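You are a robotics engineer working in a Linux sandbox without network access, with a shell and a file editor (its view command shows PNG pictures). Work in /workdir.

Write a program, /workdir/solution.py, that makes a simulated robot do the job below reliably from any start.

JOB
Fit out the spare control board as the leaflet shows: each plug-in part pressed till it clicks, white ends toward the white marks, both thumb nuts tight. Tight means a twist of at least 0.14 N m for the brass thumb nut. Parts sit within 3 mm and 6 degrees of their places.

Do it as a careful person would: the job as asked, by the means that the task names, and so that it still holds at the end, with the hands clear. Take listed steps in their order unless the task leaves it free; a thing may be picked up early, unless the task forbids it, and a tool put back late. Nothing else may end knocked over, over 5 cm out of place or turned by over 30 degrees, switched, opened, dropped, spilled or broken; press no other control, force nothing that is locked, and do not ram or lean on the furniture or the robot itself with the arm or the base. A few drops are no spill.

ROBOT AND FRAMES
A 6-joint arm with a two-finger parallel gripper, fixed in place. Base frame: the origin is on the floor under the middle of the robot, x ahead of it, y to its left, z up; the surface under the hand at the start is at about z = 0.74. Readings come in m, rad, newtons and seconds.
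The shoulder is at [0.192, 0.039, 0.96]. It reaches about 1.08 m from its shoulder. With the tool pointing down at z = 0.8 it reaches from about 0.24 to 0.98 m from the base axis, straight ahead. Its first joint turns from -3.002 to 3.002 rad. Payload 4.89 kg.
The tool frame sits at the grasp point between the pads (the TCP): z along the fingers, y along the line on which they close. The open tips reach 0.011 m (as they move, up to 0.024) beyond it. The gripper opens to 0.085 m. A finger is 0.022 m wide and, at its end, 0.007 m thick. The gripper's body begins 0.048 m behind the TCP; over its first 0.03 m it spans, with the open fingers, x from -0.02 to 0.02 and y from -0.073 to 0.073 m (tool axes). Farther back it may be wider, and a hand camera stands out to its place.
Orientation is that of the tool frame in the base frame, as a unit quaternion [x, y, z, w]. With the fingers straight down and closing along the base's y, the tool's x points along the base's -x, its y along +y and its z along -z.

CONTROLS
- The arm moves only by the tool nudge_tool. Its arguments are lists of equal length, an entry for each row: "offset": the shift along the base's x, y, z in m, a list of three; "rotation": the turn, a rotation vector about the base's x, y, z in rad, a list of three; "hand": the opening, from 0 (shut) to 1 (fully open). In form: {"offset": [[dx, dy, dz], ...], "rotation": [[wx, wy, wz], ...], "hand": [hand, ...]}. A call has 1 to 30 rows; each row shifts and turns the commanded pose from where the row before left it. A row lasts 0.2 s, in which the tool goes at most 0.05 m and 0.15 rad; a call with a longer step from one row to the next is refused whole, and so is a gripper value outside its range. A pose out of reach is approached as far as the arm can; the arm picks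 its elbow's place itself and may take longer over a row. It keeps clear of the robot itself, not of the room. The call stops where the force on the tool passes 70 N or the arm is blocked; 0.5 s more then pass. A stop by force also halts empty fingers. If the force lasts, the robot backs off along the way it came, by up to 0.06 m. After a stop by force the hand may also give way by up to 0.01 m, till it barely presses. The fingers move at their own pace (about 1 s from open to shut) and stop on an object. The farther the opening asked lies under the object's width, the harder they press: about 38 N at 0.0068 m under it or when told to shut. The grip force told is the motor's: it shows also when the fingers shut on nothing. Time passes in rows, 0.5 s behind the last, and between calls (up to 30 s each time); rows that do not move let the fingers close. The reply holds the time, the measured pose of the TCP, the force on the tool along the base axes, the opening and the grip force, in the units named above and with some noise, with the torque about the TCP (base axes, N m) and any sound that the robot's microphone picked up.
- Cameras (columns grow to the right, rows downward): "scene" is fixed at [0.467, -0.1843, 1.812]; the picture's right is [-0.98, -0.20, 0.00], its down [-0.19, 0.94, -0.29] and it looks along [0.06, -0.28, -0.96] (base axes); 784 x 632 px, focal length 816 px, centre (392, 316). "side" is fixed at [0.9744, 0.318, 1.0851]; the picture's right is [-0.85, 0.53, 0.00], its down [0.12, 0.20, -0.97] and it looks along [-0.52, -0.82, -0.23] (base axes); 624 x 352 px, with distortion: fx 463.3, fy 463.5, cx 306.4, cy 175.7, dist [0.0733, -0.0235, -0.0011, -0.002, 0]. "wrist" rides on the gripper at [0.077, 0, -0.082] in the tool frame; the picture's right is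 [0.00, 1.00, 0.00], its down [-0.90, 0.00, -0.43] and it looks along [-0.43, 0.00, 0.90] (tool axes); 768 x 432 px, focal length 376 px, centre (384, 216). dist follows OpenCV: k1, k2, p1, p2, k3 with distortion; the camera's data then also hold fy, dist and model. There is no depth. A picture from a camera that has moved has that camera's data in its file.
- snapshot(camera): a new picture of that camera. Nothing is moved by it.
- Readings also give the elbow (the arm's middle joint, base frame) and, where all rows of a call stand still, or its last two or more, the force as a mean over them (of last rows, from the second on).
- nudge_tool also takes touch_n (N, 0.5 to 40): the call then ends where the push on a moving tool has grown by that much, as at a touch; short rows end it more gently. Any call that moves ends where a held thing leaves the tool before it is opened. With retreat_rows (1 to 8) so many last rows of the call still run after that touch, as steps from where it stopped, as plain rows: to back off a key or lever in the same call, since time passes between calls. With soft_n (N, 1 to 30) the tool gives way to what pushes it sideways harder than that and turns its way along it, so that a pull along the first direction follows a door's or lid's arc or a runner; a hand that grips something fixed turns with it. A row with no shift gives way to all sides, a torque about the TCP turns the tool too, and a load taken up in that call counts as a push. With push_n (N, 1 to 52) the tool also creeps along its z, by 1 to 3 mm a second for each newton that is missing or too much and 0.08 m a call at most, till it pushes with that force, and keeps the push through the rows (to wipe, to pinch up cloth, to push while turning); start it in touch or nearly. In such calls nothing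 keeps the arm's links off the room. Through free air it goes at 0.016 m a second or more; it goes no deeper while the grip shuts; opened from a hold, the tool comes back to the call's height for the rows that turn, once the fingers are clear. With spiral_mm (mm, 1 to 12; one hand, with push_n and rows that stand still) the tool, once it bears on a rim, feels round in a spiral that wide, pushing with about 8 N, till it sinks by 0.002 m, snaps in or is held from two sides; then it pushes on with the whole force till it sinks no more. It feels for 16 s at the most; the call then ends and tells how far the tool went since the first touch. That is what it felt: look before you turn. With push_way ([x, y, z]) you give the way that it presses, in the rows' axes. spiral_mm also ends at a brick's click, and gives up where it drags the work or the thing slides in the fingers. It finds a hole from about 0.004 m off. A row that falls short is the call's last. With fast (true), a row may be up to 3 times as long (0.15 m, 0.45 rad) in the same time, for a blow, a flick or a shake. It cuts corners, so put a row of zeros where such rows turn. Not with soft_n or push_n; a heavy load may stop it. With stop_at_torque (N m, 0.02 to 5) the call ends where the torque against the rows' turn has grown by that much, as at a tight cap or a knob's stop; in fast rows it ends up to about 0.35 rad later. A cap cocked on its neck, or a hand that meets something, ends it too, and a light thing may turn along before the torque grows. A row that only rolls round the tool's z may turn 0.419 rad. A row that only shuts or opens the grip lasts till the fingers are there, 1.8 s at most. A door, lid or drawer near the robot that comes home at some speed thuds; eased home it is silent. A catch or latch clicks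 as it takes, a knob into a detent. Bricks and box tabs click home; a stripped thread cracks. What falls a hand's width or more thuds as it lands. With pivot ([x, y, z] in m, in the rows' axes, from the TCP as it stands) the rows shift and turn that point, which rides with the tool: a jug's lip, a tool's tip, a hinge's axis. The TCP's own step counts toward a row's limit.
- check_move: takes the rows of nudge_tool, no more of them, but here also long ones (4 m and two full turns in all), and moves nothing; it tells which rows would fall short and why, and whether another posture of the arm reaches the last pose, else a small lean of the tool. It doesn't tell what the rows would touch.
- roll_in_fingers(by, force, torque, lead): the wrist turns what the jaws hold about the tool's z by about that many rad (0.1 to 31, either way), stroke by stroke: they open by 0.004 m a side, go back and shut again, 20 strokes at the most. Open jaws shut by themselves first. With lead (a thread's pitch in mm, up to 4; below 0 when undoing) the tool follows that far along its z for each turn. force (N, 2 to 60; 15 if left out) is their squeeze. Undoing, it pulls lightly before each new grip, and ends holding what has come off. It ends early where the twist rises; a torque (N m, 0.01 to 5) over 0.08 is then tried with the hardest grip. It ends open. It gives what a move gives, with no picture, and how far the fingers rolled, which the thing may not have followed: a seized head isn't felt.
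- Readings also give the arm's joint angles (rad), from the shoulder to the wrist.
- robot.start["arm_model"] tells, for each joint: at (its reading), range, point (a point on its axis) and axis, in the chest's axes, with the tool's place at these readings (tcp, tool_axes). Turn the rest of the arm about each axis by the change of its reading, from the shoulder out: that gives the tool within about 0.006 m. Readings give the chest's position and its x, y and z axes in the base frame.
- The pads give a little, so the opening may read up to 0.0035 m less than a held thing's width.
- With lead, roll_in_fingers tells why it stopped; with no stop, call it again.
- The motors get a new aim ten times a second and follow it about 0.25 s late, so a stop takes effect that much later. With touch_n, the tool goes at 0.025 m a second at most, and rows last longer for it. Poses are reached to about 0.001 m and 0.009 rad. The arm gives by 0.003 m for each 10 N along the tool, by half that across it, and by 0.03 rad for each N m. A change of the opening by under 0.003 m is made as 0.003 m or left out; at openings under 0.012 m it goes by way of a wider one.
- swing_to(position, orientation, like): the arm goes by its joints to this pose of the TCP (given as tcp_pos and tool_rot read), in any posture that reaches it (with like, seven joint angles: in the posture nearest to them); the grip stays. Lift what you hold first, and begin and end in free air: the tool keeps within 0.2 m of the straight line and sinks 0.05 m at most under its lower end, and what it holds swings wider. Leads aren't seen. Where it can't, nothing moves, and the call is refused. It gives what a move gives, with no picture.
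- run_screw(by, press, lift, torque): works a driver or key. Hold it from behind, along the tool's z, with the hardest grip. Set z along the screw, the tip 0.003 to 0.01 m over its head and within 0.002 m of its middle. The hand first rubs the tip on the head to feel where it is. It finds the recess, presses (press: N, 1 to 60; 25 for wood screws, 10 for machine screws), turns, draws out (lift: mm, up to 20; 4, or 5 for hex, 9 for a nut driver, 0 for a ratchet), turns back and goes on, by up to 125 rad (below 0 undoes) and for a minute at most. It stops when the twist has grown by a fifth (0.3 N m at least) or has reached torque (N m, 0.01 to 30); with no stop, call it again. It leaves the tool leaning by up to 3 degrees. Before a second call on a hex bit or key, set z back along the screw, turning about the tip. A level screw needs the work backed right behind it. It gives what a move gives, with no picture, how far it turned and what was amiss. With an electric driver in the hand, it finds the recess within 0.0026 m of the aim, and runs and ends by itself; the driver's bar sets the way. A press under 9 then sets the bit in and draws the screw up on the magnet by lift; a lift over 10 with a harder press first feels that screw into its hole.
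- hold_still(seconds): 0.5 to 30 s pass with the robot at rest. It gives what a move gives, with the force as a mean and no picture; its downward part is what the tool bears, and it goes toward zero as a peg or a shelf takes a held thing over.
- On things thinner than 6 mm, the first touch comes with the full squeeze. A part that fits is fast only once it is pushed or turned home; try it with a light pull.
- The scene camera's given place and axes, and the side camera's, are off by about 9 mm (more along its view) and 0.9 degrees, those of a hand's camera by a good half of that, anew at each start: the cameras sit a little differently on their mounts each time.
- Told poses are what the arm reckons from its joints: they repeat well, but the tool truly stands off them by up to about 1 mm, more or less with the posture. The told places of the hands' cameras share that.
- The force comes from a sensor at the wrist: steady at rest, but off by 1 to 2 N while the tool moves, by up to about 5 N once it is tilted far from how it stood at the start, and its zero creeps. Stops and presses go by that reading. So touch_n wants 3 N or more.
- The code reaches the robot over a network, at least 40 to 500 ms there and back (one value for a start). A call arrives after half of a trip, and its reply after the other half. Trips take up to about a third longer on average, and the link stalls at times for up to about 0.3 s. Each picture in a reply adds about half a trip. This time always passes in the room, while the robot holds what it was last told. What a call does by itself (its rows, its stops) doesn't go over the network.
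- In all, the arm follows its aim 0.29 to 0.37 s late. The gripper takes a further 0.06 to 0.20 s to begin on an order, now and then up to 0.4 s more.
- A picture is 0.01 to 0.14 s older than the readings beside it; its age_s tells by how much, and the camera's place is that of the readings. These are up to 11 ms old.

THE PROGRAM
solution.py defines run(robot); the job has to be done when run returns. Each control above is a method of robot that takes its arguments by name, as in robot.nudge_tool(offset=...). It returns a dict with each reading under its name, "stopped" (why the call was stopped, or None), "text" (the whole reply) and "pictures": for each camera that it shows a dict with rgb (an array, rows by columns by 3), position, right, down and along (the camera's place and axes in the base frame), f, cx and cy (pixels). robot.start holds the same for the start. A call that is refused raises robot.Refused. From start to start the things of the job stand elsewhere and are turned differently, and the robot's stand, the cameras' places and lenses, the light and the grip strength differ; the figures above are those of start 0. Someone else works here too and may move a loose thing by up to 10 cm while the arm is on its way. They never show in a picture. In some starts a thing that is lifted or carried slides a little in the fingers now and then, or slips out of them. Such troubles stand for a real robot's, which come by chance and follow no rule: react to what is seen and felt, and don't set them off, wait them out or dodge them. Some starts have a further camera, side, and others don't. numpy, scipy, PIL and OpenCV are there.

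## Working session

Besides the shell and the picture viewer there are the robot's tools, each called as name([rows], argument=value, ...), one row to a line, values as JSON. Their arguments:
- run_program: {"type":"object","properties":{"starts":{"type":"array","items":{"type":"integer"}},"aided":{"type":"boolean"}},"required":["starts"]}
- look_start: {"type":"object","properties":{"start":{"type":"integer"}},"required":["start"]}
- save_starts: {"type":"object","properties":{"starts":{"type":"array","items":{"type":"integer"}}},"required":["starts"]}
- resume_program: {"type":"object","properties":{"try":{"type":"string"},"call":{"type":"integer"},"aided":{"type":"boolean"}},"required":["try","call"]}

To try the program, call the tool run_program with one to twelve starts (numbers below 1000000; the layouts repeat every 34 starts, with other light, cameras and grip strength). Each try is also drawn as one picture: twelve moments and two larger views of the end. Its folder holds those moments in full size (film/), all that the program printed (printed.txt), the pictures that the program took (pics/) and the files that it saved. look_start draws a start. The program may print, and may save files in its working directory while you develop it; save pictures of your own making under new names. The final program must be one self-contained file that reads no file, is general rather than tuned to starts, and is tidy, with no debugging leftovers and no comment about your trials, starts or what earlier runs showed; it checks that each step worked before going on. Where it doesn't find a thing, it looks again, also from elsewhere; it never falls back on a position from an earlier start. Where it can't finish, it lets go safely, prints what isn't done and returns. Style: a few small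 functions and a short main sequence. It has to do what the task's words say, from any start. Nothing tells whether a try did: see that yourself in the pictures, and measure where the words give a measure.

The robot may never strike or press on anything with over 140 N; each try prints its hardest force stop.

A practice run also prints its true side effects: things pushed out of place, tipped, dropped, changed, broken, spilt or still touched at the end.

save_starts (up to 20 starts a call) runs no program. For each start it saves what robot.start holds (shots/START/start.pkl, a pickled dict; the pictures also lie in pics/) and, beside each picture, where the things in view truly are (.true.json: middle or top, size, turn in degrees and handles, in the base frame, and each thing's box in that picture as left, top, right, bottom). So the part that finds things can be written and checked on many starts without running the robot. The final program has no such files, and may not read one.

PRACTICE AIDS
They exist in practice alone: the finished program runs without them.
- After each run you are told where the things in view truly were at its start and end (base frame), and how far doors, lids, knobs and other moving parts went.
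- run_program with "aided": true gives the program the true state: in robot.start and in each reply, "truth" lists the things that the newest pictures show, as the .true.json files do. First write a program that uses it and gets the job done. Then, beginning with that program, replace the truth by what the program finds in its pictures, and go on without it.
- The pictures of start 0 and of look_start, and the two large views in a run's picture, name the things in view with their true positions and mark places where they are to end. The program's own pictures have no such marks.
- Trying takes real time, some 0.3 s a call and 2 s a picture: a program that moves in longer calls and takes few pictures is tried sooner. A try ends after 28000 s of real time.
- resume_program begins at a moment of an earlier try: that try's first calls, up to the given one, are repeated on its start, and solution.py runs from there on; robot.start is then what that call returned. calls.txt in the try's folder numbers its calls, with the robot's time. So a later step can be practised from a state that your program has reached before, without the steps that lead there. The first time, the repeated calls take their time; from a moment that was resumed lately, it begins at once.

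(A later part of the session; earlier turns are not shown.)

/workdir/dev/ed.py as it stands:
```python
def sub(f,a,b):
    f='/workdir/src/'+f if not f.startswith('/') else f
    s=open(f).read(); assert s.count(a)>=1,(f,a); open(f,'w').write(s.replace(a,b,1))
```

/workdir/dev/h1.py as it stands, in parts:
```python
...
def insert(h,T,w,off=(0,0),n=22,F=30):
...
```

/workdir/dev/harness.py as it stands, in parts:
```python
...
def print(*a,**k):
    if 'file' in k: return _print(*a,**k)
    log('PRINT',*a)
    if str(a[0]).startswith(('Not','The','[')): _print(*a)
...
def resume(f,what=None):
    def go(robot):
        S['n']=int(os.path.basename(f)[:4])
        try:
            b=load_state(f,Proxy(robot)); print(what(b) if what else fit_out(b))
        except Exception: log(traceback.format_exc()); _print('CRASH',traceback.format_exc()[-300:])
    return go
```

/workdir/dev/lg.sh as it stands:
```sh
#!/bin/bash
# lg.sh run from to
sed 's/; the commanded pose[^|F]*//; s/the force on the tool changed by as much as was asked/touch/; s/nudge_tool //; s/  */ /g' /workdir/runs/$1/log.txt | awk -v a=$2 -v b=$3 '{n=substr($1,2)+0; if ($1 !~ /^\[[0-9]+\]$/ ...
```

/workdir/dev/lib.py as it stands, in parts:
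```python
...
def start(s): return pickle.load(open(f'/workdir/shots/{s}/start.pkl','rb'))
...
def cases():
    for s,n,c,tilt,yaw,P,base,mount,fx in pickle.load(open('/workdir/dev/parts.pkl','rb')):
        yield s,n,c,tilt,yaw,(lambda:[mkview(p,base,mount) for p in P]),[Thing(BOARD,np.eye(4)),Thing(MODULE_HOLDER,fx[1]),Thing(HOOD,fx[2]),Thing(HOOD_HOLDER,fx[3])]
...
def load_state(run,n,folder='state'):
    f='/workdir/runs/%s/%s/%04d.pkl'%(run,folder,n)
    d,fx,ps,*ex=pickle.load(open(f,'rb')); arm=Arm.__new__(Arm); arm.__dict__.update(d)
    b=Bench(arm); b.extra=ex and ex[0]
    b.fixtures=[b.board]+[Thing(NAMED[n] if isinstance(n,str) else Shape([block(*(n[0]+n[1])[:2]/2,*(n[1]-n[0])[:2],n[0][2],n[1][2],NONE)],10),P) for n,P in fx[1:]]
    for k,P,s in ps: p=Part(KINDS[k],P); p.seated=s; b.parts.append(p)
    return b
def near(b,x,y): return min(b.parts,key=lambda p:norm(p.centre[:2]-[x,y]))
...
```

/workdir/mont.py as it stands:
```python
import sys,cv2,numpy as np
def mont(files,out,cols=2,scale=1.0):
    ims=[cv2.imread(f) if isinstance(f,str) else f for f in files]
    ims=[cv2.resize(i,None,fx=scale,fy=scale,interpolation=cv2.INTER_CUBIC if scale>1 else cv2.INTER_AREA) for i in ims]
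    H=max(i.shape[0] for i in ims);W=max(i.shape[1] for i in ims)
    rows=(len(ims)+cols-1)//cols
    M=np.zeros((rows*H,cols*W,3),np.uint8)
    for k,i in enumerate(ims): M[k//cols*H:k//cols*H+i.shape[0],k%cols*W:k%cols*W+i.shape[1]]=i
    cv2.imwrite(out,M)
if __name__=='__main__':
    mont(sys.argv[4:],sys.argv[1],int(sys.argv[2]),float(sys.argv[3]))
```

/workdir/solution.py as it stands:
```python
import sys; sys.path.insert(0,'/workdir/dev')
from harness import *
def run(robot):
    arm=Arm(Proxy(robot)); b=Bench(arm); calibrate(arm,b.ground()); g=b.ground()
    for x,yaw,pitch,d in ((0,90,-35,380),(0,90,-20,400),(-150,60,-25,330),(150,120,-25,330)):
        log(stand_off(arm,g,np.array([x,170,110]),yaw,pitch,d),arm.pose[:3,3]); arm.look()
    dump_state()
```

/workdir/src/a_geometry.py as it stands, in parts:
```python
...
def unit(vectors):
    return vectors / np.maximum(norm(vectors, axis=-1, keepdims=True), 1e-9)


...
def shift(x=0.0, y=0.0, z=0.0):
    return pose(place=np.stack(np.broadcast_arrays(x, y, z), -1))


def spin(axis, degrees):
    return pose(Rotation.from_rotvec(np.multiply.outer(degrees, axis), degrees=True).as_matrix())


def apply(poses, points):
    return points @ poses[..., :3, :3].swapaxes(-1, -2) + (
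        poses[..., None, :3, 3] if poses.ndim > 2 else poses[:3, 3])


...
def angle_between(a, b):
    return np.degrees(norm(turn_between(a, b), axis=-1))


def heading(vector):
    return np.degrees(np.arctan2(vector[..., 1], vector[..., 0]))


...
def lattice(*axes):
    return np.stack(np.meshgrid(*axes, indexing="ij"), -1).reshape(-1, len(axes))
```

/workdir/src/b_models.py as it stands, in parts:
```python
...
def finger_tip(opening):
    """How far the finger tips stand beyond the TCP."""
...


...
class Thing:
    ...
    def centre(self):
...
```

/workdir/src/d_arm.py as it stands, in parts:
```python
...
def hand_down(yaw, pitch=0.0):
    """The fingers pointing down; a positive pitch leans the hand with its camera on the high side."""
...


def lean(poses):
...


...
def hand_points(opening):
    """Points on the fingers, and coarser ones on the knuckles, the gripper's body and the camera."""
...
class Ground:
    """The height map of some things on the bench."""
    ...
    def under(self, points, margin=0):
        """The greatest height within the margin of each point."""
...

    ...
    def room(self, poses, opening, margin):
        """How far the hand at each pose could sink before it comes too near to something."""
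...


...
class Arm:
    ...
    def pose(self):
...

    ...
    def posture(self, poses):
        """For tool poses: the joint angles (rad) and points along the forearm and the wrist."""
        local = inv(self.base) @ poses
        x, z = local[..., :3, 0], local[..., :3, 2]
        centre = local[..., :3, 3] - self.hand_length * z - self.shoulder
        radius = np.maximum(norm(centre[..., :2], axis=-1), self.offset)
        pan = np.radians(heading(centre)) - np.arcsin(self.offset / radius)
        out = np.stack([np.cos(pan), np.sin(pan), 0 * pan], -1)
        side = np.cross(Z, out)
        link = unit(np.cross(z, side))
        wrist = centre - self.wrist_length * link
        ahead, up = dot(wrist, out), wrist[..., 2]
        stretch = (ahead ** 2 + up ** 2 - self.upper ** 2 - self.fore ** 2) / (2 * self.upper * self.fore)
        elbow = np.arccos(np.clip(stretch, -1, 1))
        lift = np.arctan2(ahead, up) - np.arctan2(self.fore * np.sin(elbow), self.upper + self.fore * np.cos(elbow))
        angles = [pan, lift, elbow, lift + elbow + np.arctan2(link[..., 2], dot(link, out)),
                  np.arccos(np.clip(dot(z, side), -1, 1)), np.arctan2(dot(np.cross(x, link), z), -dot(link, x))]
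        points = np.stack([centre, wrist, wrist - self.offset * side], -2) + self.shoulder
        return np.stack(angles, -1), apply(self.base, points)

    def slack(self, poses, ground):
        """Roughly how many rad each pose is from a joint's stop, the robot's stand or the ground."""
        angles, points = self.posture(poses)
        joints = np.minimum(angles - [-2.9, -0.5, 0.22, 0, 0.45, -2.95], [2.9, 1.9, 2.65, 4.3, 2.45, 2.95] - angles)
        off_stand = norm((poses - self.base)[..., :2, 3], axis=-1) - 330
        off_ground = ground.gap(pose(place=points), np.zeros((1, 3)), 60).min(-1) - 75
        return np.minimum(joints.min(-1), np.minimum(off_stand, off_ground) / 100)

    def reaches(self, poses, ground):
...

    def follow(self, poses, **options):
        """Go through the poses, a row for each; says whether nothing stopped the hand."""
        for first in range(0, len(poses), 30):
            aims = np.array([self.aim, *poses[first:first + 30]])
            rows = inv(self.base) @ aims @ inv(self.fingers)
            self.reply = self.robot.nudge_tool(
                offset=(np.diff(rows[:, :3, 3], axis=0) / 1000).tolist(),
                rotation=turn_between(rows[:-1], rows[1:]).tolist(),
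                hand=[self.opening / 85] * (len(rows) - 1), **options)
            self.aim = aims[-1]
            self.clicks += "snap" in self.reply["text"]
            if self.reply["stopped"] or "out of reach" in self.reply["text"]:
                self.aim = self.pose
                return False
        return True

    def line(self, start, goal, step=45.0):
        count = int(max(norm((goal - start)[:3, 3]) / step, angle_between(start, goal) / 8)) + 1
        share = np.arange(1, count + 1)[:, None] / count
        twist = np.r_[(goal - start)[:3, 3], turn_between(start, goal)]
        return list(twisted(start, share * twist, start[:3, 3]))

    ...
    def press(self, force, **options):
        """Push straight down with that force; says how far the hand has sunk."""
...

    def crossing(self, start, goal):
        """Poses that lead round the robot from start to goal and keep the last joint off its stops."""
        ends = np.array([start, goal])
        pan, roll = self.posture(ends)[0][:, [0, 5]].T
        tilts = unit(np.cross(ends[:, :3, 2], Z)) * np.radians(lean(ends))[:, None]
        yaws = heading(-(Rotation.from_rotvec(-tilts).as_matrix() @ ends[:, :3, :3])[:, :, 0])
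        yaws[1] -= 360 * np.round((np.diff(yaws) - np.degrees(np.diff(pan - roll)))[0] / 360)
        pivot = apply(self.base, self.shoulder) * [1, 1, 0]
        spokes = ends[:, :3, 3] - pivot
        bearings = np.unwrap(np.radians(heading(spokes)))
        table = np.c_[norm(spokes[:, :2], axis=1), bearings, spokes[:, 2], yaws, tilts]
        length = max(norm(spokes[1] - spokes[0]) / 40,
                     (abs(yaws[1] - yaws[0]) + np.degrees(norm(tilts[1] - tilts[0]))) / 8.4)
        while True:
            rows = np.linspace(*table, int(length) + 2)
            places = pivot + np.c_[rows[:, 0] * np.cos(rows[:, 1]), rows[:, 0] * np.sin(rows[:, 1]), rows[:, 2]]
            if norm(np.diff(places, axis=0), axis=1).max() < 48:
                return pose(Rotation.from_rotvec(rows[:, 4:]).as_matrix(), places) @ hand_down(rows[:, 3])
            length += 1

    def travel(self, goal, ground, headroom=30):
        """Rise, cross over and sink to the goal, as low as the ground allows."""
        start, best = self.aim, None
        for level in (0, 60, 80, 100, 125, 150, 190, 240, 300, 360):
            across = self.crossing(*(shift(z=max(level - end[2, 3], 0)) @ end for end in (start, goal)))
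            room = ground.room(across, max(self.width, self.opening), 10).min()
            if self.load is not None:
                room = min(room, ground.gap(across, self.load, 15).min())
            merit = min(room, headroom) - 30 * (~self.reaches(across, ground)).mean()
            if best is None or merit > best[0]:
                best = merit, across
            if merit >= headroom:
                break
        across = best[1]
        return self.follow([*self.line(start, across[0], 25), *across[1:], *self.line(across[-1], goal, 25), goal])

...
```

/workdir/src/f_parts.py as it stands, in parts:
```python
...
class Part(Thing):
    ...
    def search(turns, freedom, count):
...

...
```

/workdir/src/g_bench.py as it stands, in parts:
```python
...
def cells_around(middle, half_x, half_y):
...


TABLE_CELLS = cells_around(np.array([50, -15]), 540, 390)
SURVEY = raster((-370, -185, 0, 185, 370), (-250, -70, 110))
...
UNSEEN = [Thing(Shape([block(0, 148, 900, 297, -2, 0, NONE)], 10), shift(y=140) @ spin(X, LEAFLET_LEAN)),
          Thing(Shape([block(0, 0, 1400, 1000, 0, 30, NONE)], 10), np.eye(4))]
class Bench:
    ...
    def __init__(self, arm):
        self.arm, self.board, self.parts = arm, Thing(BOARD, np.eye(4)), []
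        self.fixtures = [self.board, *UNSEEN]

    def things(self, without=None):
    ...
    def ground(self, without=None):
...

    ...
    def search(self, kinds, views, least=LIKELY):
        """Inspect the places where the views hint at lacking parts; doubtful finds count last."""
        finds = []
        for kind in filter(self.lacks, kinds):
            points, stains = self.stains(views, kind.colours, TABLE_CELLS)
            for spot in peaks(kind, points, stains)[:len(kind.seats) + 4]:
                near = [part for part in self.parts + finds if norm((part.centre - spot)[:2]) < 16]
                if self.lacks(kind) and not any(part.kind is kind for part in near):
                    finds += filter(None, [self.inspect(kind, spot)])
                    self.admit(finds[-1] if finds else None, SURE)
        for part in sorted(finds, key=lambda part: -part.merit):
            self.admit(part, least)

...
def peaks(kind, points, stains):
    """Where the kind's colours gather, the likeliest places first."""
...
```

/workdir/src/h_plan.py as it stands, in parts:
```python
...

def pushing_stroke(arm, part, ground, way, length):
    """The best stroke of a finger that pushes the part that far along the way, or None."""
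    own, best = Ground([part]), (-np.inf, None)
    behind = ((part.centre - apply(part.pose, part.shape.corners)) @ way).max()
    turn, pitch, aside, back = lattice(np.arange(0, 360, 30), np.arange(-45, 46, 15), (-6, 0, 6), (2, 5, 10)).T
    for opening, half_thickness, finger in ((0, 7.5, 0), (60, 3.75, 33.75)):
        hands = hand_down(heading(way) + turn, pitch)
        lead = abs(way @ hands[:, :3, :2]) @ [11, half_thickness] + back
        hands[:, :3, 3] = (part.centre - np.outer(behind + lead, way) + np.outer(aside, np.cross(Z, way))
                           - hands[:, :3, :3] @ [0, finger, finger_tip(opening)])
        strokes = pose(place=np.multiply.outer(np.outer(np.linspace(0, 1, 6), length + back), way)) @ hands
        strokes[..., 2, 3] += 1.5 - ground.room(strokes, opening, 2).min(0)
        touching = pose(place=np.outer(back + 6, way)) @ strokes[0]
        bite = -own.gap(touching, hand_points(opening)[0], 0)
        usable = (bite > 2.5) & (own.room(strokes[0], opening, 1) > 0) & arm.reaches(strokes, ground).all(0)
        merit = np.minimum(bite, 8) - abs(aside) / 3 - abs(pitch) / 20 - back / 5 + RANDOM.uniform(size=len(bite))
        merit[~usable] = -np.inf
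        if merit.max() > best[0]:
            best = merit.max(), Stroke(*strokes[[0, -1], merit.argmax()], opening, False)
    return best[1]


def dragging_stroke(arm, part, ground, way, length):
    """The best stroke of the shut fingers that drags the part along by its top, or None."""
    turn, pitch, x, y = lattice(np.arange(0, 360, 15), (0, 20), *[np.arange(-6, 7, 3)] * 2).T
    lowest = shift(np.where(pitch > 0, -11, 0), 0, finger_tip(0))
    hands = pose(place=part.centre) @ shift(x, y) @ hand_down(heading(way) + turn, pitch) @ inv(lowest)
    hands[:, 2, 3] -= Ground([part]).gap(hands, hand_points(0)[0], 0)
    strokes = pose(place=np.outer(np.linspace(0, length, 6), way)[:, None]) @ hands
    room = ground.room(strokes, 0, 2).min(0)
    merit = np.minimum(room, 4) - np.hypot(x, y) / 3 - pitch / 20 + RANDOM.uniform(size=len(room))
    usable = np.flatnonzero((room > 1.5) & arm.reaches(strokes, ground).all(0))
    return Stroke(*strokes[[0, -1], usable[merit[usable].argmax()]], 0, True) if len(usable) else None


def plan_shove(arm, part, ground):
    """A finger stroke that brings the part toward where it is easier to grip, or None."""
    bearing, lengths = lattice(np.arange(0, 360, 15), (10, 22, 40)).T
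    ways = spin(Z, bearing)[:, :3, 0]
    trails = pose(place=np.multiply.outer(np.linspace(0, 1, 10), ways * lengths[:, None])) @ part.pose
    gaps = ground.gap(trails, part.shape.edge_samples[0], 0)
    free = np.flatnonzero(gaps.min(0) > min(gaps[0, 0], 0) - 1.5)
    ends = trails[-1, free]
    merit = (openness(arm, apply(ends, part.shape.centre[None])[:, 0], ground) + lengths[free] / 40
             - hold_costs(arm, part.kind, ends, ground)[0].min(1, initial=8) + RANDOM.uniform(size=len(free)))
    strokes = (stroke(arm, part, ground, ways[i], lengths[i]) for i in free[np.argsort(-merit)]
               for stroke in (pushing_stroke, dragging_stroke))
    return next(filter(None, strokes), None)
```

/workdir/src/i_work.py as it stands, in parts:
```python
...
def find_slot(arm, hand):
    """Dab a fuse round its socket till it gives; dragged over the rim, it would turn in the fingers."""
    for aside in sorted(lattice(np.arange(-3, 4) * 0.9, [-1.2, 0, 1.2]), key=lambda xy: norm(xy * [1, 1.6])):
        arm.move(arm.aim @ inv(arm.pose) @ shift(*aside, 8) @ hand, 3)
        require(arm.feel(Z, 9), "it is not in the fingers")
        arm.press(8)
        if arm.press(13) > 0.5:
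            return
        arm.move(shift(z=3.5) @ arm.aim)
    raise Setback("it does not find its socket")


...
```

```bash
cd /workdir; dev/lg.sh 027_start0 715 830; dev/lg.sh 027_start15 425 520; dev/lg.sh 026_start30 368 385;  dev/lg.sh 026_start33 76 90
```

```text
[720] fit thumb nut at [172.7 -80.8 6.8] tilt 179 merit 4.56 off 1 TRUE brass d[-1.1 -0.1 -0.4] tilt 180
[720] PLAN thumb nut [173. -81. 7.] tilt 179 pick -29 w22+12 -> +59 +12 rest89 [ 76. -203.] tip [-0.3 -0.7 7.7]
[722] track 0.2 shift [0.1 0.1 0.2] TRUE brass d[-1.2 -0.2 -0.5] tilt 180
[725] close_in True miss [-0.1 -0.1 -0.6] 0.4 deg
[726] stopped in row 8: touch F [-0.8 0.7 -0.3] w 34.0
[728] grip w 21.6 F [-1. 0.9 -0.8]
[729] stopped in row 6: the held thing left the tool F [-0.6 0.4 -1.3] w 0.0
[729] PRINT thumb nut: it did not come up
[738] fit thumb nut at [173.5 -88.8 6.7] tilt 179 merit 4.93 off 3 TRUE brass d[-1.2 0.1 -0.3] tilt 180
[738] PLAN thumb nut [173. -89. 7.] tilt 179 pick +50 w22+8 -> -40 +12 rest89 [ 63. -200.] tip [-2.7 0. 3.4]
[741] track 0.1 shift [-0.1 -0.1 -0. ] TRUE brass d[-1.2 0.2 -0.3] tilt 180
[744] close_in True miss [-0.1 -0.2 -0.8] 0.3 deg
[745] stopped in row 8: touch F [-1.7 1.8 -1.4] w 30.0
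[747] grip w 21.6 F [-1.2 1.4 0.3]
[748] stopped in row 6: the held thing left the tool F [-1.1 1.7 -2.5] w 0.0
[748] PRINT thumb nut: it did not come up
[757] fit thumb nut at [173.4 -92.4 6.7] tilt 179 merit 5.02 off 2 TRUE brass d[-1.2 0.9 -0.3] tilt 180
[757] PLAN thumb nut [173. -92. 7.] tilt 179 pick +50 w22+8 -> -40 +12 rest89 [ 63. -200.] tip [-1.9 -1.9 3.4]
[760] track 0.2 shift [-0.2 -0. -0.1] TRUE brass d[-1. 0.9 -0.3] tilt 180
[763] close_in True miss [-0. -0.6 -0.5] 0.1 deg
[764] stopped in row 8: touch F [-0.7 1. -1. ] w 30.0
[766] grip w 21.2 F [-0.9 1.2 -1.6]
[769] track 0.2 shift [0.1 0. 0.2] TRUE brass d[-1. -0.9 -0.8] tilt 90
[771] close_in True miss [ 0.1 -0.1 0. ] 0.2 deg
[772] stopped in row 10: touch F [-1.6 1.3 -1.1] w 21.2
[782] fit thumb nut at [ 70. -201. 11.] tilt 89 merit 4.25 off 5 TRUE brass d[-0.9 0.5 -0.2] tilt 90
[782] PLAN thumb nut [ 70. -201. 11.] tilt 89 pick -29 w22+12 -> +59 +12 rest0 [ 70. -200.] tip [-2.9 -2.9 10.1]
[785] track 0.1 shift [-0.1 -0.1 0.1] TRUE brass d[-0.8 0.6 -0.2] tilt 90
[788] close_in True miss [-0.9 -0. -0.4] 0.3 deg
[789] stopped in row 8: touch F [-1.5 0.6 2.7] w 34.4
[791] grip w 21.2 F [-2. 0.1 2.3]
[792] stopped in row 6: the held thing left the tool F [-1.2 0.7 2.8] w 0.0
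[792] PRINT thumb nut: it did not come up
[801] fit thumb nut at [ 55.1 -212.7 6.7] tilt 0 merit 4.94 off 1 TRUE brass d[-0.9 0.1 0.2] tilt 0
[801] PLAN thumb nut [ 55. -213. 7.] tilt 0 pick +0 w22+12 -> +0 +12 SEAT [95. 42.] tip [0. 0. 3.]
[804] track 0.5 shift [ 0.1 -0.5 -0.2] TRUE brass d[-1. 0.6 0.3] tilt 0
[808] close_in True miss [ 0.6 -0.3 1. ] 0.3 deg
[809] grip w 22.0 F [-1.4 0.8 1.1]
[810] stopped in row 6: the held thing left the tool F [-1.1 0.9 0.6] w 0.0
[810] PRINT thumb nut: it did not come up
[815] inspect NO thumb nut [ 55.4 -212.9 8. ]
[823] survey 4 0
[829] fit thumb nut at [ 34. -242.8 6.7] tilt 180 merit 5.66 off 0 TRUE brass d[-0.5 -0. 0.3] tilt 180
[829] PLAN thumb nut [ 34. -243. 7.] tilt 180 pick +59 w22+12 -> -29 +12 rest89 [ 36. -197.] tip [0. 4.5 1.2]
[425] the tool went since the first touch: [0.0006, 0.0003, -0.005]|heard: snap|stopped in row 10: it sank and bears again, or is held from two sides F [0.9 2.6 0.3] w 48.8
[425] press_home at [0.6 0.1 0.6]
[429] track 0.3 shift [ 0.2 0.2 -0.1] TRUE proces d[-0.6 -0.3 -0.4] tilt 1
[429] PLAN relay [ -54. -162. 8.] tilt 89 pick -29 w20+12 -> +59 +12 rest0 [-250. -270.] tip [ 1.1 -0. 12.9]
[431] track 0.4 shift [-0.1 -0.3 -0.2] TRUE orange d[-0.8 -0.1 -0.7] tilt 90
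[434] close_in True miss [-0.2 0. -0.3] 0.5 deg
[435] stopped in row 9: touch F [0.4 0.3 1.6] w 32.0
[437] grip w 20.4 F [0.6 0.6 0.6]
[438] stopped in row 6: the held thing left the tool F [0.9 0.7 0.6] w 0.0
[438] PRINT relay: it did not come up
[448] fit relay at [ -60.4 -159.4 8.5] tilt 89 merit 3.74 off 3 TRUE orange d[-0.3 0. -0.9] tilt 90
[448] PLAN relay [ -60. -159. 9.] tilt 89 pick -30 w20+12 -> +59 +12 rest0 [-250. -270.] tip [ 1.1 -0. 12.9]
[450] track 0.3 shift [-0.1 0.1 0.2] TRUE orange d[-0.2 -0.1 -1.2] tilt 90
[453] close_in True miss [ 0.2 -0.3 -0.1] 0.4 deg
[454] stopped in row 9: touch F [0.7 0. 1.3] w 32.0
[456] grip w 20.4 F [0.8 0.1 0.6]
[459] track 0.7 shift [-0.3 -0.5 0.4] TRUE orange d[ 0. -0.2 -0.6] tilt 1
[461] close_in True miss [ 0. 0. -0.4] 0.3 deg
[462] stopped in row 9: touch F [-0.3 1.7 2.4] w 20.4
[472] fit relay at [-249.7 -269.8 14. ] tilt 0 merit 3.40 off 7 TRUE orange d[-0.2 -0.6 -1. ] tilt 0
[472] PLAN relay [-250. -270. 14.] tilt 0 pick +0 w20+12 -> +0 +12 SEAT [-22. -34.] tip [ 0. -0. 8.]
[475] track 1.1 shift [-0.4 -0.9 0.5] TRUE orange d[ 0.2 0.3 -1.5] tilt 0
[479] close_in True miss [-0.6 -0. 0.7] 0.4 deg
[480] grip w 20.4 F [0.1 1.5 0.4]
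[483] stopped in row 3: the held thing left the tool F [0.1 1.4 0. ] w 0.0
[483] PRINT relay: it was lost on the way
[488] inspect NO relay [-22. -34.4 29. ]
[496] survey 4 0
[502] fit relay at [ -2.9 -58.3 19.5] tilt 92 merit 3.18 off 3 TRUE orange d[-0.3 -0.4 0.2] tilt 90
[502] PLAN relay [ -3. -58. 20.] tilt 92 pick -32 w20+12 -> +59 +12 rest0 [-250. -270.] tip [ 0.2 0. 13.7]
[504] track 1.7 shift [0.3 1. 1.4] TRUE orange d[-0.7 -1.4 -1.2] tilt 90
[507] close_in True miss [-0.4 0.2 -0.1] 0.6 deg
[508] stopped in row 9: touch F [0.6 0.1 1.2] w 32.0
[510] grip w 20.4 F [0.9 0. 0.7]
[511] stopped in row 6: the held thing left the tool F [0.8 0.2 0. ] w 0.0
[511] PRINT relay: it did not come up
[516] inspect NO relay [ -3.2 -57.6 20. ]
[376] fit stepper driver at [-264.5 283.9 8.4] tilt 95 merit 3.46 off 8 TRUE steppe d[-1.2 -0.6 -1. ] tilt 96
[376] PLAN stepper driver [-264.5 283.9 8.4] NONE
[376] SHOVE stepper driver [-264.5 283.9 8.4] ('+45', array([-40.6, 10.9]), 0, False)
[377] out of reach, approached as far as the arm can: row 7 (row 7: joint 3 at its end (1 is at the shoulder) F [ 0.2 -3. -1.7] w 0.0
[377] PRINT stepper driver: the way to it is barred
[379] out of reach, approached as far as the arm can: row 4 (row 4: joint 3 at its end (1 is at the shoulder) F [-0.6 -3.7 -2. ] w 4.0
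[385] fit stepper driver at [-264.6 283.7 8.4] tilt 95 merit 3.41 off 8 TRUE steppe d[-1.1 -0.5 -1. ] tilt 96
[385] PLAN stepper driver [-264.6 283.7 8.4] NONE
[385] SHOVE stepper driver [-264.6 283.7 8.4] ('+45', array([-42., 0.]), 60, False)
[80] out of reach, approached as far as the arm can: row 5 (row 5: joint 3 at its end (1 is at the shoulder) F [ 0.3 0.7 -0.4] w 85.3
[81] fit processor at [245.7 144.2 13.8] tilt 144 merit 0.30 off 9 TRUE vented d[ 28.1 -110.5 13.8] tilt 0
[87] fit relay at [ -95.4 -185.4 8.5] tilt 89 merit 3.65 off 4 TRUE orange d[ 1. -0.2 -1.7] tilt 90
```

```bash
cd /workdir; python3 - <<'E'
import sys; sys.path.insert(0,'/workdir/dev')
from ed import sub
# strokes
sub('h_plan.py','''def pushing_stroke(arm, part, ground, way, length):
    """The best stroke of a finger that pushes the part that far along the way, or None."""
    own, best = Ground([part]), (-np.inf, None)
    behind = ((part.centre - apply(part.pose, part.shape.corners)) @ way).max()
    turn, pitch, aside, back = lattice(np.arange(0, 360, 30), np.arange(-45, 46, 15), (-6, 0, 6), (2, 5, 10)).T
    for opening, half_thickness, finger in ((0, 7.5, 0), (60, 3.75, 33.75)):
        hands = hand_down(heading(way) + turn, pitch)
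''','''def handy_attitudes(arm, part, ground):
    """Some of the attitudes in which the shut fingers get to the part's top, mostly upright ones."""
    bearing, slant, yaw = RANDOM.uniform(0, [360, 60, 360], (8000, 3)).T
    attitudes = spin(Z, bearing) @ spin(Y, slant) @ hand_down(yaw)
    top = np.r_[part.centre[:2], max(ground.under(part.centre, 15), 2 * part.centre[2] - ground.under(part.centre)) + 3]
    hands = pose(place=top) @ attitudes @ shift(z=-finger_tip(0) - 10)
    usable = arm.reaches(hands, ground) & (ground.room(hands, 0, 2) > 0)
    return attitudes[usable][np.argsort((slant * RANDOM.uniform(size=len(slant)) ** 2)[usable])[:100]]


def pushing_stroke(arm, part, ground, attitudes, way, length):
    """The best stroke of a finger that pushes the part that far along the way, or None."""
    own, best = Ground([part]), (-np.inf, None)
    behind = ((part.centre - apply(part.pose, part.shape.corners)) @ way).max()
    which, aside, back = lattice(range(len(attitudes)), (-6, 0, 6), (2, 5, 10)).T
    for opening, half_thickness, finger in ((0, 7.5, 0), (60, 3.75, 33.75)):
        hands = attitudes[which]
''')
sub('h_plan.py',"- abs(pitch) / 20 - back / 5","- lean(hands) / 20 - back / 5")
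sub('h_plan.py','''def dragging_stroke(arm, part, ground, way, length):''','''def dragging_stroke(arm, part, ground, attitudes, way, length):''')
sub('h_plan.py','''    turn, pitch, x, y = lattice(np.arange(0, 360, 15), (0, 20), *[np.arange(-6, 7, 3)] * 2).T
    lowest = shift(np.where(pitch > 0, -11, 0), 0, finger_tip(0))
    hands = pose(place=part.centre) @ shift(x, y) @ hand_down(heading(way) + turn, pitch) @ inv(lowest)
''','''    which, x, y = lattice(range(len(attitudes)), *[np.arange(-6, 7, 3)] * 2).T
    lowest = shift(*(np.clip(-20 * attitudes[which, 2, :2], -1, 1) * [11, 7.5]).T, finger_tip(0))
    hands = pose(place=part.centre) @ shift(x, y) @ attitudes[which] @ inv(lowest)
''')
sub('h_plan.py',"- np.hypot(x, y) / 3 - pitch / 20 +","- np.hypot(x, y) / 3 - lean(hands) / 20 +")
sub('h_plan.py','''    strokes = (stroke(arm, part, ground, ways[i], lengths[i]) for i in free[np.argsort(-merit)]
               for stroke in (pushing_stroke, dragging_stroke))
    return next(filter(None, strokes), None)''','''    attitudes = handy_attitudes(arm, part, ground)
    strokes = (stroke(arm, part, ground, attitudes, ways[i], lengths[i]) for i in free[np.argsort(-merit)]
               for stroke in (pushing_stroke, dragging_stroke))
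    return next(filter(None, strokes), None) if len(attitudes) else None''')
# reach
sub('d_arm.py','''        points = np.stack([centre, wrist, wrist - self.offset * side], -2) + self.shoulder
''','''        bend = self.upper * (np.sin(lift)[..., None] * out + np.cos(lift)[..., None] * Z)
        cuff = wrist - self.offset * side
        points = np.stack([centre, wrist, cuff, 0.65 * cuff + 0.35 * bend], -2) + self.shoulder
''')
sub('d_arm.py','''    def follow(self''','''    def drawn_in(self, poses):
        """The poses, brought toward the robot as far as the length of the arm demands."""
        spokes = self.posture(poses)[1][:, 2] - apply(self.base, self.shoulder)
        longest = np.sqrt(np.maximum((0.994 * (self.upper + self.fore)) ** 2 - spokes[:, 2:] ** 2, 0))
        level = spokes * [1, 1, 0]
        return pose(place=unit(level) * np.minimum(longest - norm(level, axis=1, keepdims=True), 0)) @ poses

    def follow(self''')
sub('d_arm.py',"angle_between(start, goal) / 8)) + 1","angle_between(start, goal) / 8.4)) + 1")
sub('d_arm.py','''        length = max(norm(spokes[1] - spokes[0]) / 40,
                     (abs(yaws[1] - yaws[0]) + np.degrees(norm(tilts[1] - tilts[0]))) / 8.4)
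        while True:
            rows = np.linspace(*table, int(length) + 2)
            places = pivot + np.c_[rows[:, 0] * np.cos(rows[:, 1]), rows[:, 0] * np.sin(rows[:, 1]), rows[:, 2]]
            if norm(np.diff(places, axis=0), axis=1).max() < 48:
                return pose(Rotation.from_rotvec(rows[:, 4:]).as_matrix(), places) @ hand_down(rows[:, 3])
            length += 1
''','''        length = max(norm(spokes[1] - spokes[0]) / 40,
                     (abs(yaws[1] - yaws[0]) + np.degrees(norm(tilts[1] - tilts[0]))) / 8.3)
        rows = np.linspace(*table, int(length) + 2)
        places = pivot + np.c_[rows[:, 0] * np.cos(rows[:, 1]), rows[:, 0] * np.sin(rows[:, 1]), rows[:, 2]]
        return self.drawn_in(pose(Rotation.from_rotvec(rows[:, 4:]).as_matrix(), places) @ hand_down(rows[:, 3]))
''')
sub('d_arm.py','''        return self.follow([*self.line(start, across[0], 25), *across[1:], *self.line(across[-1], goal, 25), goal])''',
'''        over = [row for a, b in zip(across, across[1:]) for row in self.line(a, b, 48)]
        return self.follow([*self.line(start, across[0], 25), *over, *self.line(across[-1], goal, 25), goal])''')
sub('d_arm.py',"[-2.9, -0.5, 0.22, 0,","[-2.9, -0.5, 0.21, 0,")
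# search
sub('g_bench.py',"cells_around(np.array([50, -15]), 540, 390)","cells_around(np.array([50, -30]), 540, 374)")
sub('g_bench.py','''        self.fixtures = [self.board, *UNSEEN]
''','''        self.fixtures, self.inspected = [self.board, *UNSEEN], {kind: [] for kind in KINDS}
''')
sub('g_bench.py','''            for spot in peaks(kind, points, stains)[:len(kind.seats) + 4]:
''','''            fresh_first = sorted(peaks(kind, points, stains),
                                 key=lambda spot: sum(norm(spot - other) < 15 for other in self.inspected[kind]))
            for spot in fresh_first[:len(kind.seats) + 4]:
''')
sub('g_bench.py','''                    finds += filter(''','''                    self.inspected[kind].append(spot)
                    finds += filter(''')
E
grep -h "SHOVE" runs/0{18,22,25,26,27}*/log.txt | grep -v None | wc -l; grep "SHOVE" runs/0{18,22,25,26,27}*/log.txt | grep -v "None\|start22" | cut -c6-140
```

```text
38
018_start2/log.txt:[554] SHOVE red fuse [  70.3 -199.5    2.2] ('+0', array([-42.,   0.]), 0)
018_start3/log.txt:[504] SHOVE processor [-367.4  148.2    8. ] ('+45', array([-12.9, -48.3]), 0)
018_start5/log.txt:[278] SHOVE stepper driver [-210.4  146.9    8.4] ('-29', array([ 36.4, -21. ]), 60)
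018_start7/log.txt:[281] SHOVE stepper driver [-273.7  220.8    8.4] ('+45', array([-17.,  17.]), 0)
018_start7/log.txt:[296] SHOVE stepper driver [-281.4  230.7    8.4] ('+45', array([  0., -42.]), 0)
018_start7/log.txt:[310] SHOVE stepper driver [-296.2  195.5    8.4] ('+29', array([-20.8,  12. ]), 0)
018_start7/log.txt:[324] SHOVE stepper driver [-313.1  203.9    8.4] ('+30', array([ 35.4, -35.4]), 60)
022_start10/log.txt:[682] SHOVE blue fuse [  41.9 -200.1    2.2] ('+0', array([-42.,   0.]), 0)
022_start11/log.txt:[352] SHOVE stepper driver [-268.3  213.6    8.4] ('+15', array([-21. , -36.4]), 60)
022_start19/log.txt:[543] SHOVE blue fuse [121.1  98.9   2.2] ('+0', array([40.6, 10.9]), 0)
022_start24/log.txt:[435] SHOVE stepper driver [-278.3  194.6    8.4] ('+29', array([ 11.6, -43.5]), 0)
022_start24/log.txt:[450] SHOVE stepper driver [-284.2  164.5    8.4] ('-15', array([10.9, 40.6]), 0)
022_start24/log.txt:[464] SHOVE stepper driver [-270.   196.6    8.4] ('+29', array([ 12.9, -48.3]), 0)
022_start24/log.txt:[478] SHOVE stepper driver [-258.2  155.8    8.4] ('-15', array([ 31.8, -31.8]), 0)
022_start27/log.txt:[540] SHOVE blue fuse [375.9  20.4   2.2] ('+29', array([-10.9, -40.6]), 60)
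022_start8/log.txt:[493] SHOVE red fuse [138.9  80.2   8.5] ('+0', array([-10.9,  40.6]), 0)
025_start24/log.txt:[755] SHOVE blue fuse [150.6  27.1   2.8] ('+0', array([10.4, 38.6]), 0, True)
025_start24/log.txt:[771] SHOVE blue fuse [150.5  27.1   2.3] ('+0', array([10.4, 38.6]), 0, True)
025_start24/log.txt:[787] SHOVE blue fuse [150.7  26.9   2.5] ('+0', array([10.4, 38.6]), 0, True)
025_start24/log.txt:[803] SHOVE blue fuse [150.5  26.9   2.8] ('+0', array([10.4, 38.6]), 0, True)
025_start24/log.txt:[819] SHOVE blue fuse [150.5  26.9   2.6] ('+0', array([10.4, 38.6]), 0, True)
025_start24/log.txt:[835] SHOVE blue fuse [150.6  26.9   2.4] ('+0', array([10.4, 38.6]), 0, True)
026_start20/log.txt:[578] SHOVE blue fuse [136.3  80.6  10.5] ('+0', array([ 0., 42.]), 0, False)
026_start20/log.txt:[593] SHOVE blue fuse [141.5  83.1   8.5] ('-15', array([ 0., 45.]), 0, False)
026_start30/log.txt:[361] SHOVE stepper driver [-249.7  276.7    8.4] ('+45', array([-26.1,   7. ]), 60, False)
026_start30/log.txt:[376] SHOVE stepper driver [-264.5  283.9    8.4] ('+45', array([-40.6,  10.9]), 0, False)
026_start30/log.txt:[385] SHOVE stepper driver [-264.6  283.7    8.4] ('+45', array([-42.,   0.]), 60, False)
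026_start30/log.txt:[399] SHOVE stepper driver [-304.   276.5    8.4] ('-45', array([-16. , -27.7]), 0, False)
026_start30/log.txt:[414] SHOVE stepper driver [-322.   256.7    8.4] ('-29', array([  7. , -26.1]), 60, False)
026_start30/log.txt:[429] SHOVE stepper driver [-316.6  233.8    6. ] ('+29', array([ 25. , -43.3]), 60, False)
026_start30/log.txt:[799] SHOVE yellow fuse [ -29.9 -199.7    2.2] ('+0', array([-42.,   0.]), 60, False)
027_start0/log.txt:[454] SHOVE red fuse [167.1  37.    2.2] ('+0', array([-9.7, -2.6]), 0, True)
027_start13/log.txt:[476] SHOVE blue fuse [144.1 -67.7   2.1] ('+0', array([ 20. , -34.6]), 0, True)
027_start15/log.txt:[333] SHOVE stepper driver [-165.1  -77.3    8.4] ('+29', array([ 21. , -36.4]), 60, False)
027_start25/log.txt:[445] SHOVE stepper driver [-238.5  229.6    8.4] ('-29', array([8.5, 8.5]), 0, False)
027_start26/log.txt:[532] SHOVE yellow fuse [139.8 -51.2   8.6] ('+45', array([ 36.4, -21. ]), 0, False)
```

```bash
cd /workdir; cat > dev/shoves.py <<'E'
exec(open('/workdir/dev/lib.py').read())
for run,n,x,y in [('027_start25',445,-238,230),('027_start25',459,-233,234),('026_start30',361,-250,277),('026_start30',376,-264,284),('026_start30',399,-304,276),('026_start30',414,-322,257),('022_start24',435,-278,195),('022_start11',352,-268,214),('025_start24',755,150,27),('026_start20',578,136,80),('027_start0',454,167,37),('027_start13',476,144,-68),('027_start26',532,140,-51),('022_start8',493,139,80),('022_start19',543,121,99),('027_start15',333,-165,-77)]:
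    b=load_state(run,n); part=near(b,x,y); g=b.ground(part)
    for i in range(2):
        t=time.time(); A=handy_attitudes(b.arm,part,g); r=plan_shove(b.arm,part,g)
        print(run,n,part.kind.name,part.centre.round(),len(A),r and ('lean %d'%lean(r[0]),(r[1]-r[0])[:2,3].round(),r[2],r[3],'tip z %.1f'%apply(r[0],hand_points(r[2])[0])[:,2].min()),'%.1fs'%(time.time()-t))
E
python3 dev/shoves.py
```

```text
027_start25 445 stepper driver [-238.  230.    8.] 100 ('lean 41', array([-35., -20.]), 0, True, 'tip z 16.9') 0.8s
027_start25 445 stepper driver [-238.  230.    8.] 96 ('lean 43', array([-35., -20.]), 0, True, 'tip z 16.4') 0.4s
027_start25 459 stepper driver [-234.  234.    8.] 44 ('lean 47', array([-28., -28.]), 0, True, 'tip z 14.9') 0.6s
027_start25 459 stepper driver [-234.  234.    8.] 42 ('lean 49', array([-35., -20.]), 0, True, 'tip z 14.9') 0.5s
026_start30 361 stepper driver [-250.  277.    8.] 100 ('lean 46', array([-43., -12.]), 0, False, 'tip z 1.5') 0.5s
026_start30 361 stepper driver [-250.  277.    8.] 100 ('lean 41', array([-41., -11.]), 0, False, 'tip z 3.1') 0.4s
026_start30 376 stepper driver [-264.  284.    8.] 100 ('lean 41', array([-22., -39.]), 60, False, 'tip z 1.5') 0.5s
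026_start30 376 stepper driver [-264.  284.    8.] 100 ('lean 39', array([-41., -11.]), 0, False, 'tip z 6.9') 0.4s
026_start30 399 stepper driver [-304.  277.    8.] 100 ('lean 37', array([-12., -43.]), 0, False, 'tip z 1.5') 0.5s
026_start30 399 stepper driver [-304.  277.    8.] 100 ('lean 37', array([-12., -43.]), 0, False, 'tip z 1.5') 0.3s
026_start30 414 stepper driver [-322.  257.    8.] 100 ('lean 30', array([  8., -31.]), 0, False, 'tip z 1.5') 0.4s
026_start30 414 stepper driver [-322.  257.    8.] 100 ('lean 29', array([  0., -27.]), 60, False, 'tip z 1.5') 0.4s
022_start24 435 stepper driver [-278.  195.    8.] 100 ('lean 28', array([ 12., -43.]), 0, False, 'tip z 4.2') 0.6s
022_start24 435 stepper driver [-278.  195.    8.] 100 ('lean 39', array([ 22., -39.]), 0, False, 'tip z 6.5') 0.4s
022_start11 352 stepper driver [-268.  214.    8.] 100 ('lean 13', array([ 12., -43.]), 60, False, 'tip z 1.5') 0.5s
022_start11 352 stepper driver [-268.  214.    8.] 100 ('lean 13', array([-21., -36.]), 0, False, 'tip z 1.5') 0.4s
025_start24 755 blue fuse [151.  27.   3.] 100 ('lean 7', array([10., 39.]), 0, True, 'tip z 4.9') 0.8s
025_start24 755 blue fuse [151.  27.   3.] 100 ('lean 5', array([10., 39.]), 0, True, 'tip z 5.1') 0.5s
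026_start20 578 blue fuse [136.  81.  11.] 100 ('lean 12', array([11., 41.]), 0, False, 'tip z 11.1') 2.3s
026_start20 578 blue fuse [136.  81.  11.] 100 ('lean 11', array([11., 41.]), 0, False, 'tip z 12.4') 2.5s
027_start0 454 red fuse [167.  37.   2.] 100 ('lean 0', array([-9.,  5.]), 0, True, 'tip z 5.1') 1.5s
027_start0 454 red fuse [167.  37.   2.] 100 ('lean 0', array([-9.,  5.]), 0, True, 'tip z 5.1') 1.3s
027_start13 476 blue fuse [144. -68.   2.] 100 ('lean 1', array([ 28., -28.]), 0, True, 'tip z 4.2') 1.1s
027_start13 476 blue fuse [144. -68.   2.] 100 ('lean 4', array([ 20., -35.]), 0, True, 'tip z 4.4') 1.0s
027_start26 532 yellow fuse [140. -51.   9.] 100 ('lean 0', array([ 35., -20.]), 0, True, 'tip z 14.5') 3.1s
027_start26 532 yellow fuse [140. -51.   9.] 100 ('lean 1', array([ 35., -20.]), 0, True, 'tip z 14.7') 2.6s
022_start8 493 red fuse [139.  80.   8.] 100 ('lean 0', array([ 0., 42.]), 0, False, 'tip z 3.6') 2.3s
022_start8 493 red fuse [139.  80.   8.] 100 ('lean 4', array([-11.,  41.]), 0, False, 'tip z 4.3') 2.1s
022_start19 543 blue fuse [121.  99.   2.] 100 ('lean 5', array([28., 28.]), 0, True, 'tip z 4.2') 1.5s
022_start19 543 blue fuse [121.  99.   2.] 100 ('lean 1', array([-28.,  28.]), 0, True, 'tip z 4.8') 1.4s
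027_start15 333 stepper driver [-165.  -77.    8.] 100 ('lean 3', array([ 21., -36.]), 0, False, 'tip z 6.3') 0.7s
027_start15 333 stepper driver [-165.  -77.    8.] 100 ('lean 9', array([ 21., -36.]), 0, False, 'tip z 4.2') 0.6s
```

```bash
cd /workdir; cat dev/fuse.sh; python3 - <<'E'
import glob,re
for f in sorted(glob.glob('/workdir/runs/02[67]_start*/log.txt')):
    if 'start22' in f: continue
    seq=[];out=[]
    for l in open(f):
        m=re.search(r'press (\d+) sank (\S+)',l)
        if m: seq.append('%s:%s'%(m[1],m[2]))
        if 'snap' in l and seq: seq.append('SNAP')
        if seq and ('press_home at' in l or 'PRINT' in l):
            out.append(' '.join(seq)+(' FAIL' if 'PRINT' in l else '')); seq=[]
    for o in out: print(f.split('/')[-2][4:],o.replace('8:','').replace(' 13:','/'))
E
```

```text
#!/bin/bash
for d in /workdir/runs/$1_start*; do echo -n "== ${d##*start}"; sed 's/  */ /g' $d/log.txt | awk '/PLAN/{p=($0~/fuse.*SEAT/); if(p){printf "\n%s %s ",$1,$3; for(i=1;i<=NF;i++) if($i=="->") printf "%s:",$(i+1)}} p&&/ press [0-9]/&&$3!=8{printf " %s:%s",$3,$5} p&&/snap/{printf " SNAP"} p&&/press_home/{match($0,/\[[^\[]*\]$/); printf " at%s",substr($0,RSTART)} p&&/PRINT/{printf " FAIL"}'; echo; done
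start12 0.9 12:0.1 17:0.2 22:0.2 SNAP 30:6.5
start12 0.6 12:0.1 17:0.2 22:0.2 30:2.5 FAIL
start12 1.2 12:0.1 17:0.1 SNAP 22:5.6
start12 0.1 0.1 0.1 0.2 0.1 0.1 0.1 0.4 0.1 0.1 -0.1 1.1 12:0.2 17:0.4 SNAP 22:4.8
start17 1.5 12:0.2 SNAP 17:5.2
start17 0.7 12:-0.0 17:0.2 22:0.3 SNAP 30:6.9
start17 0.6 12:0.1 17:0.2 22:0.2 30:2.4 FAIL
start17 0.5 2.4 12:-0.0 17:0.3 SNAP 22:5.6
start18 0.9 12:0.7 17:1.8 SNAP 22:3.6
start18 0.7 12:0.1 17:0.2 SNAP 22:5.2
start18 0.7 12:0.1 17:0.2 22:0.7 30:8.9 FAIL
start18 1.0 12:0.3 17:0.4 SNAP 22:5.0
start20 1.5 12:1.5 SNAP 17:3.5
start20 0.8 12:0.1 17:0.1 SNAP 22:5.6
start20 1.9 12:0.8 SNAP 17:3.4
start21 1.0 12:1.6 SNAP 17:4.0
start21 2.5 12:0.1 17:0.2 22:0.2 SNAP 30:6.0
start21 0.7 12:0.5 17:0.1 SNAP 22:5.2
start23 0.6 12:0.1 17:0.2 SNAP 22:5.2
start23 1.5 12:0.3 17:0.1 SNAP 22:5.4
start23 0.0 2.3 12:0.0 17:0.2 SNAP 22:4.8
start30 0.2 0.8 12:0.2 17:0.2 22:1.6 SNAP 30:7.6
start30 1.0 12:0.0 17:0.1 SNAP 22:6.0
start30 0.3 0.7 12:0.1 17:0.3 22:1.4 30:10.4 FAIL
start30 0.6 12:0.1 17:0.2 22:0.9 30:9.9 FAIL
start30 0.8 12:0.1 17:0.2 22:1.0 30:10.4 FAIL
start30 0.2 0.2 0.4 1.5 12:1.5 SNAP 17:3.8
start33 1.1 12:1.5 SNAP 17:3.7
start33 1.2 12:1.9 SNAP 17:4.2
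start33 1.0 12:2.1 SNAP 17:3.4
start0 1.0/1.4 SNAP 17:3.9
start0 1.1/1.3 SNAP 17:4.0
start0 0.7/0.6 17:2.0 SNAP 22:3.1
start13 0.9/0.5 17:0.0 22:1.4 SNAP 30:9.6
start13 0.8/0.5 17:0.0 SNAP 22:8.8
start13 0.5/0.5 17:0.0 SNAP 22:6.4
start15 1.3/1.3 SNAP 17:4.0
start15 1.0/1.9 SNAP 17:3.5
start15 2.6/2.0 SNAP 17:3.6
start25 0.9/2.2 SNAP 17:3.1
start25 1.9/2.1 SNAP 17:3.0
start25 1.2/1.8 SNAP 17:3.5
start26 1.0/2.0 SNAP 17:3.5
start26 1.1/1.4 SNAP 17:4.0
start26 0.7/0.2 0.6/1.9 SNAP 17:3.6
start46 1.1/1.9 SNAP 17:3.7
start46 1.0/1.8 SNAP 17:3.5
start46 2.8/0.7 SNAP 17:4.4
start9 1.3/1.6 SNAP 17:3.6
start9 1.7/1.7 SNAP 17:3.7
start9 0.6/0.3 0.3/0.3 0.2/0.8 17:1.2 22:9.8 30:0.5 FAIL
start9 2.4/1.8 SNAP 17:3.7
```

```bash
cd /workdir; python3 - <<'E'
import sys; sys.path.insert(0,'/workdir/dev')
from ed import sub
sub('i_work.py','''        arm.press(8)
        if arm.press(13) > 0.5:''','''        if arm.press(8) + arm.press(13) > 1.9:''')
E
cat > dev/stub.py <<'E'
import sys; sys.path.insert(0,'/workdir/dev')
import harness
def run(robot):
    if robot.start['t']>1: return harness.resume(open('/workdir/dev/resume.txt').read().strip())(robot)
    harness.run(robot)
E
cp dev/stub.py solution.py; echo /workdir/runs/027_start25/state/0445.pkl > dev/resume.txt
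```

```text
(no output)
```

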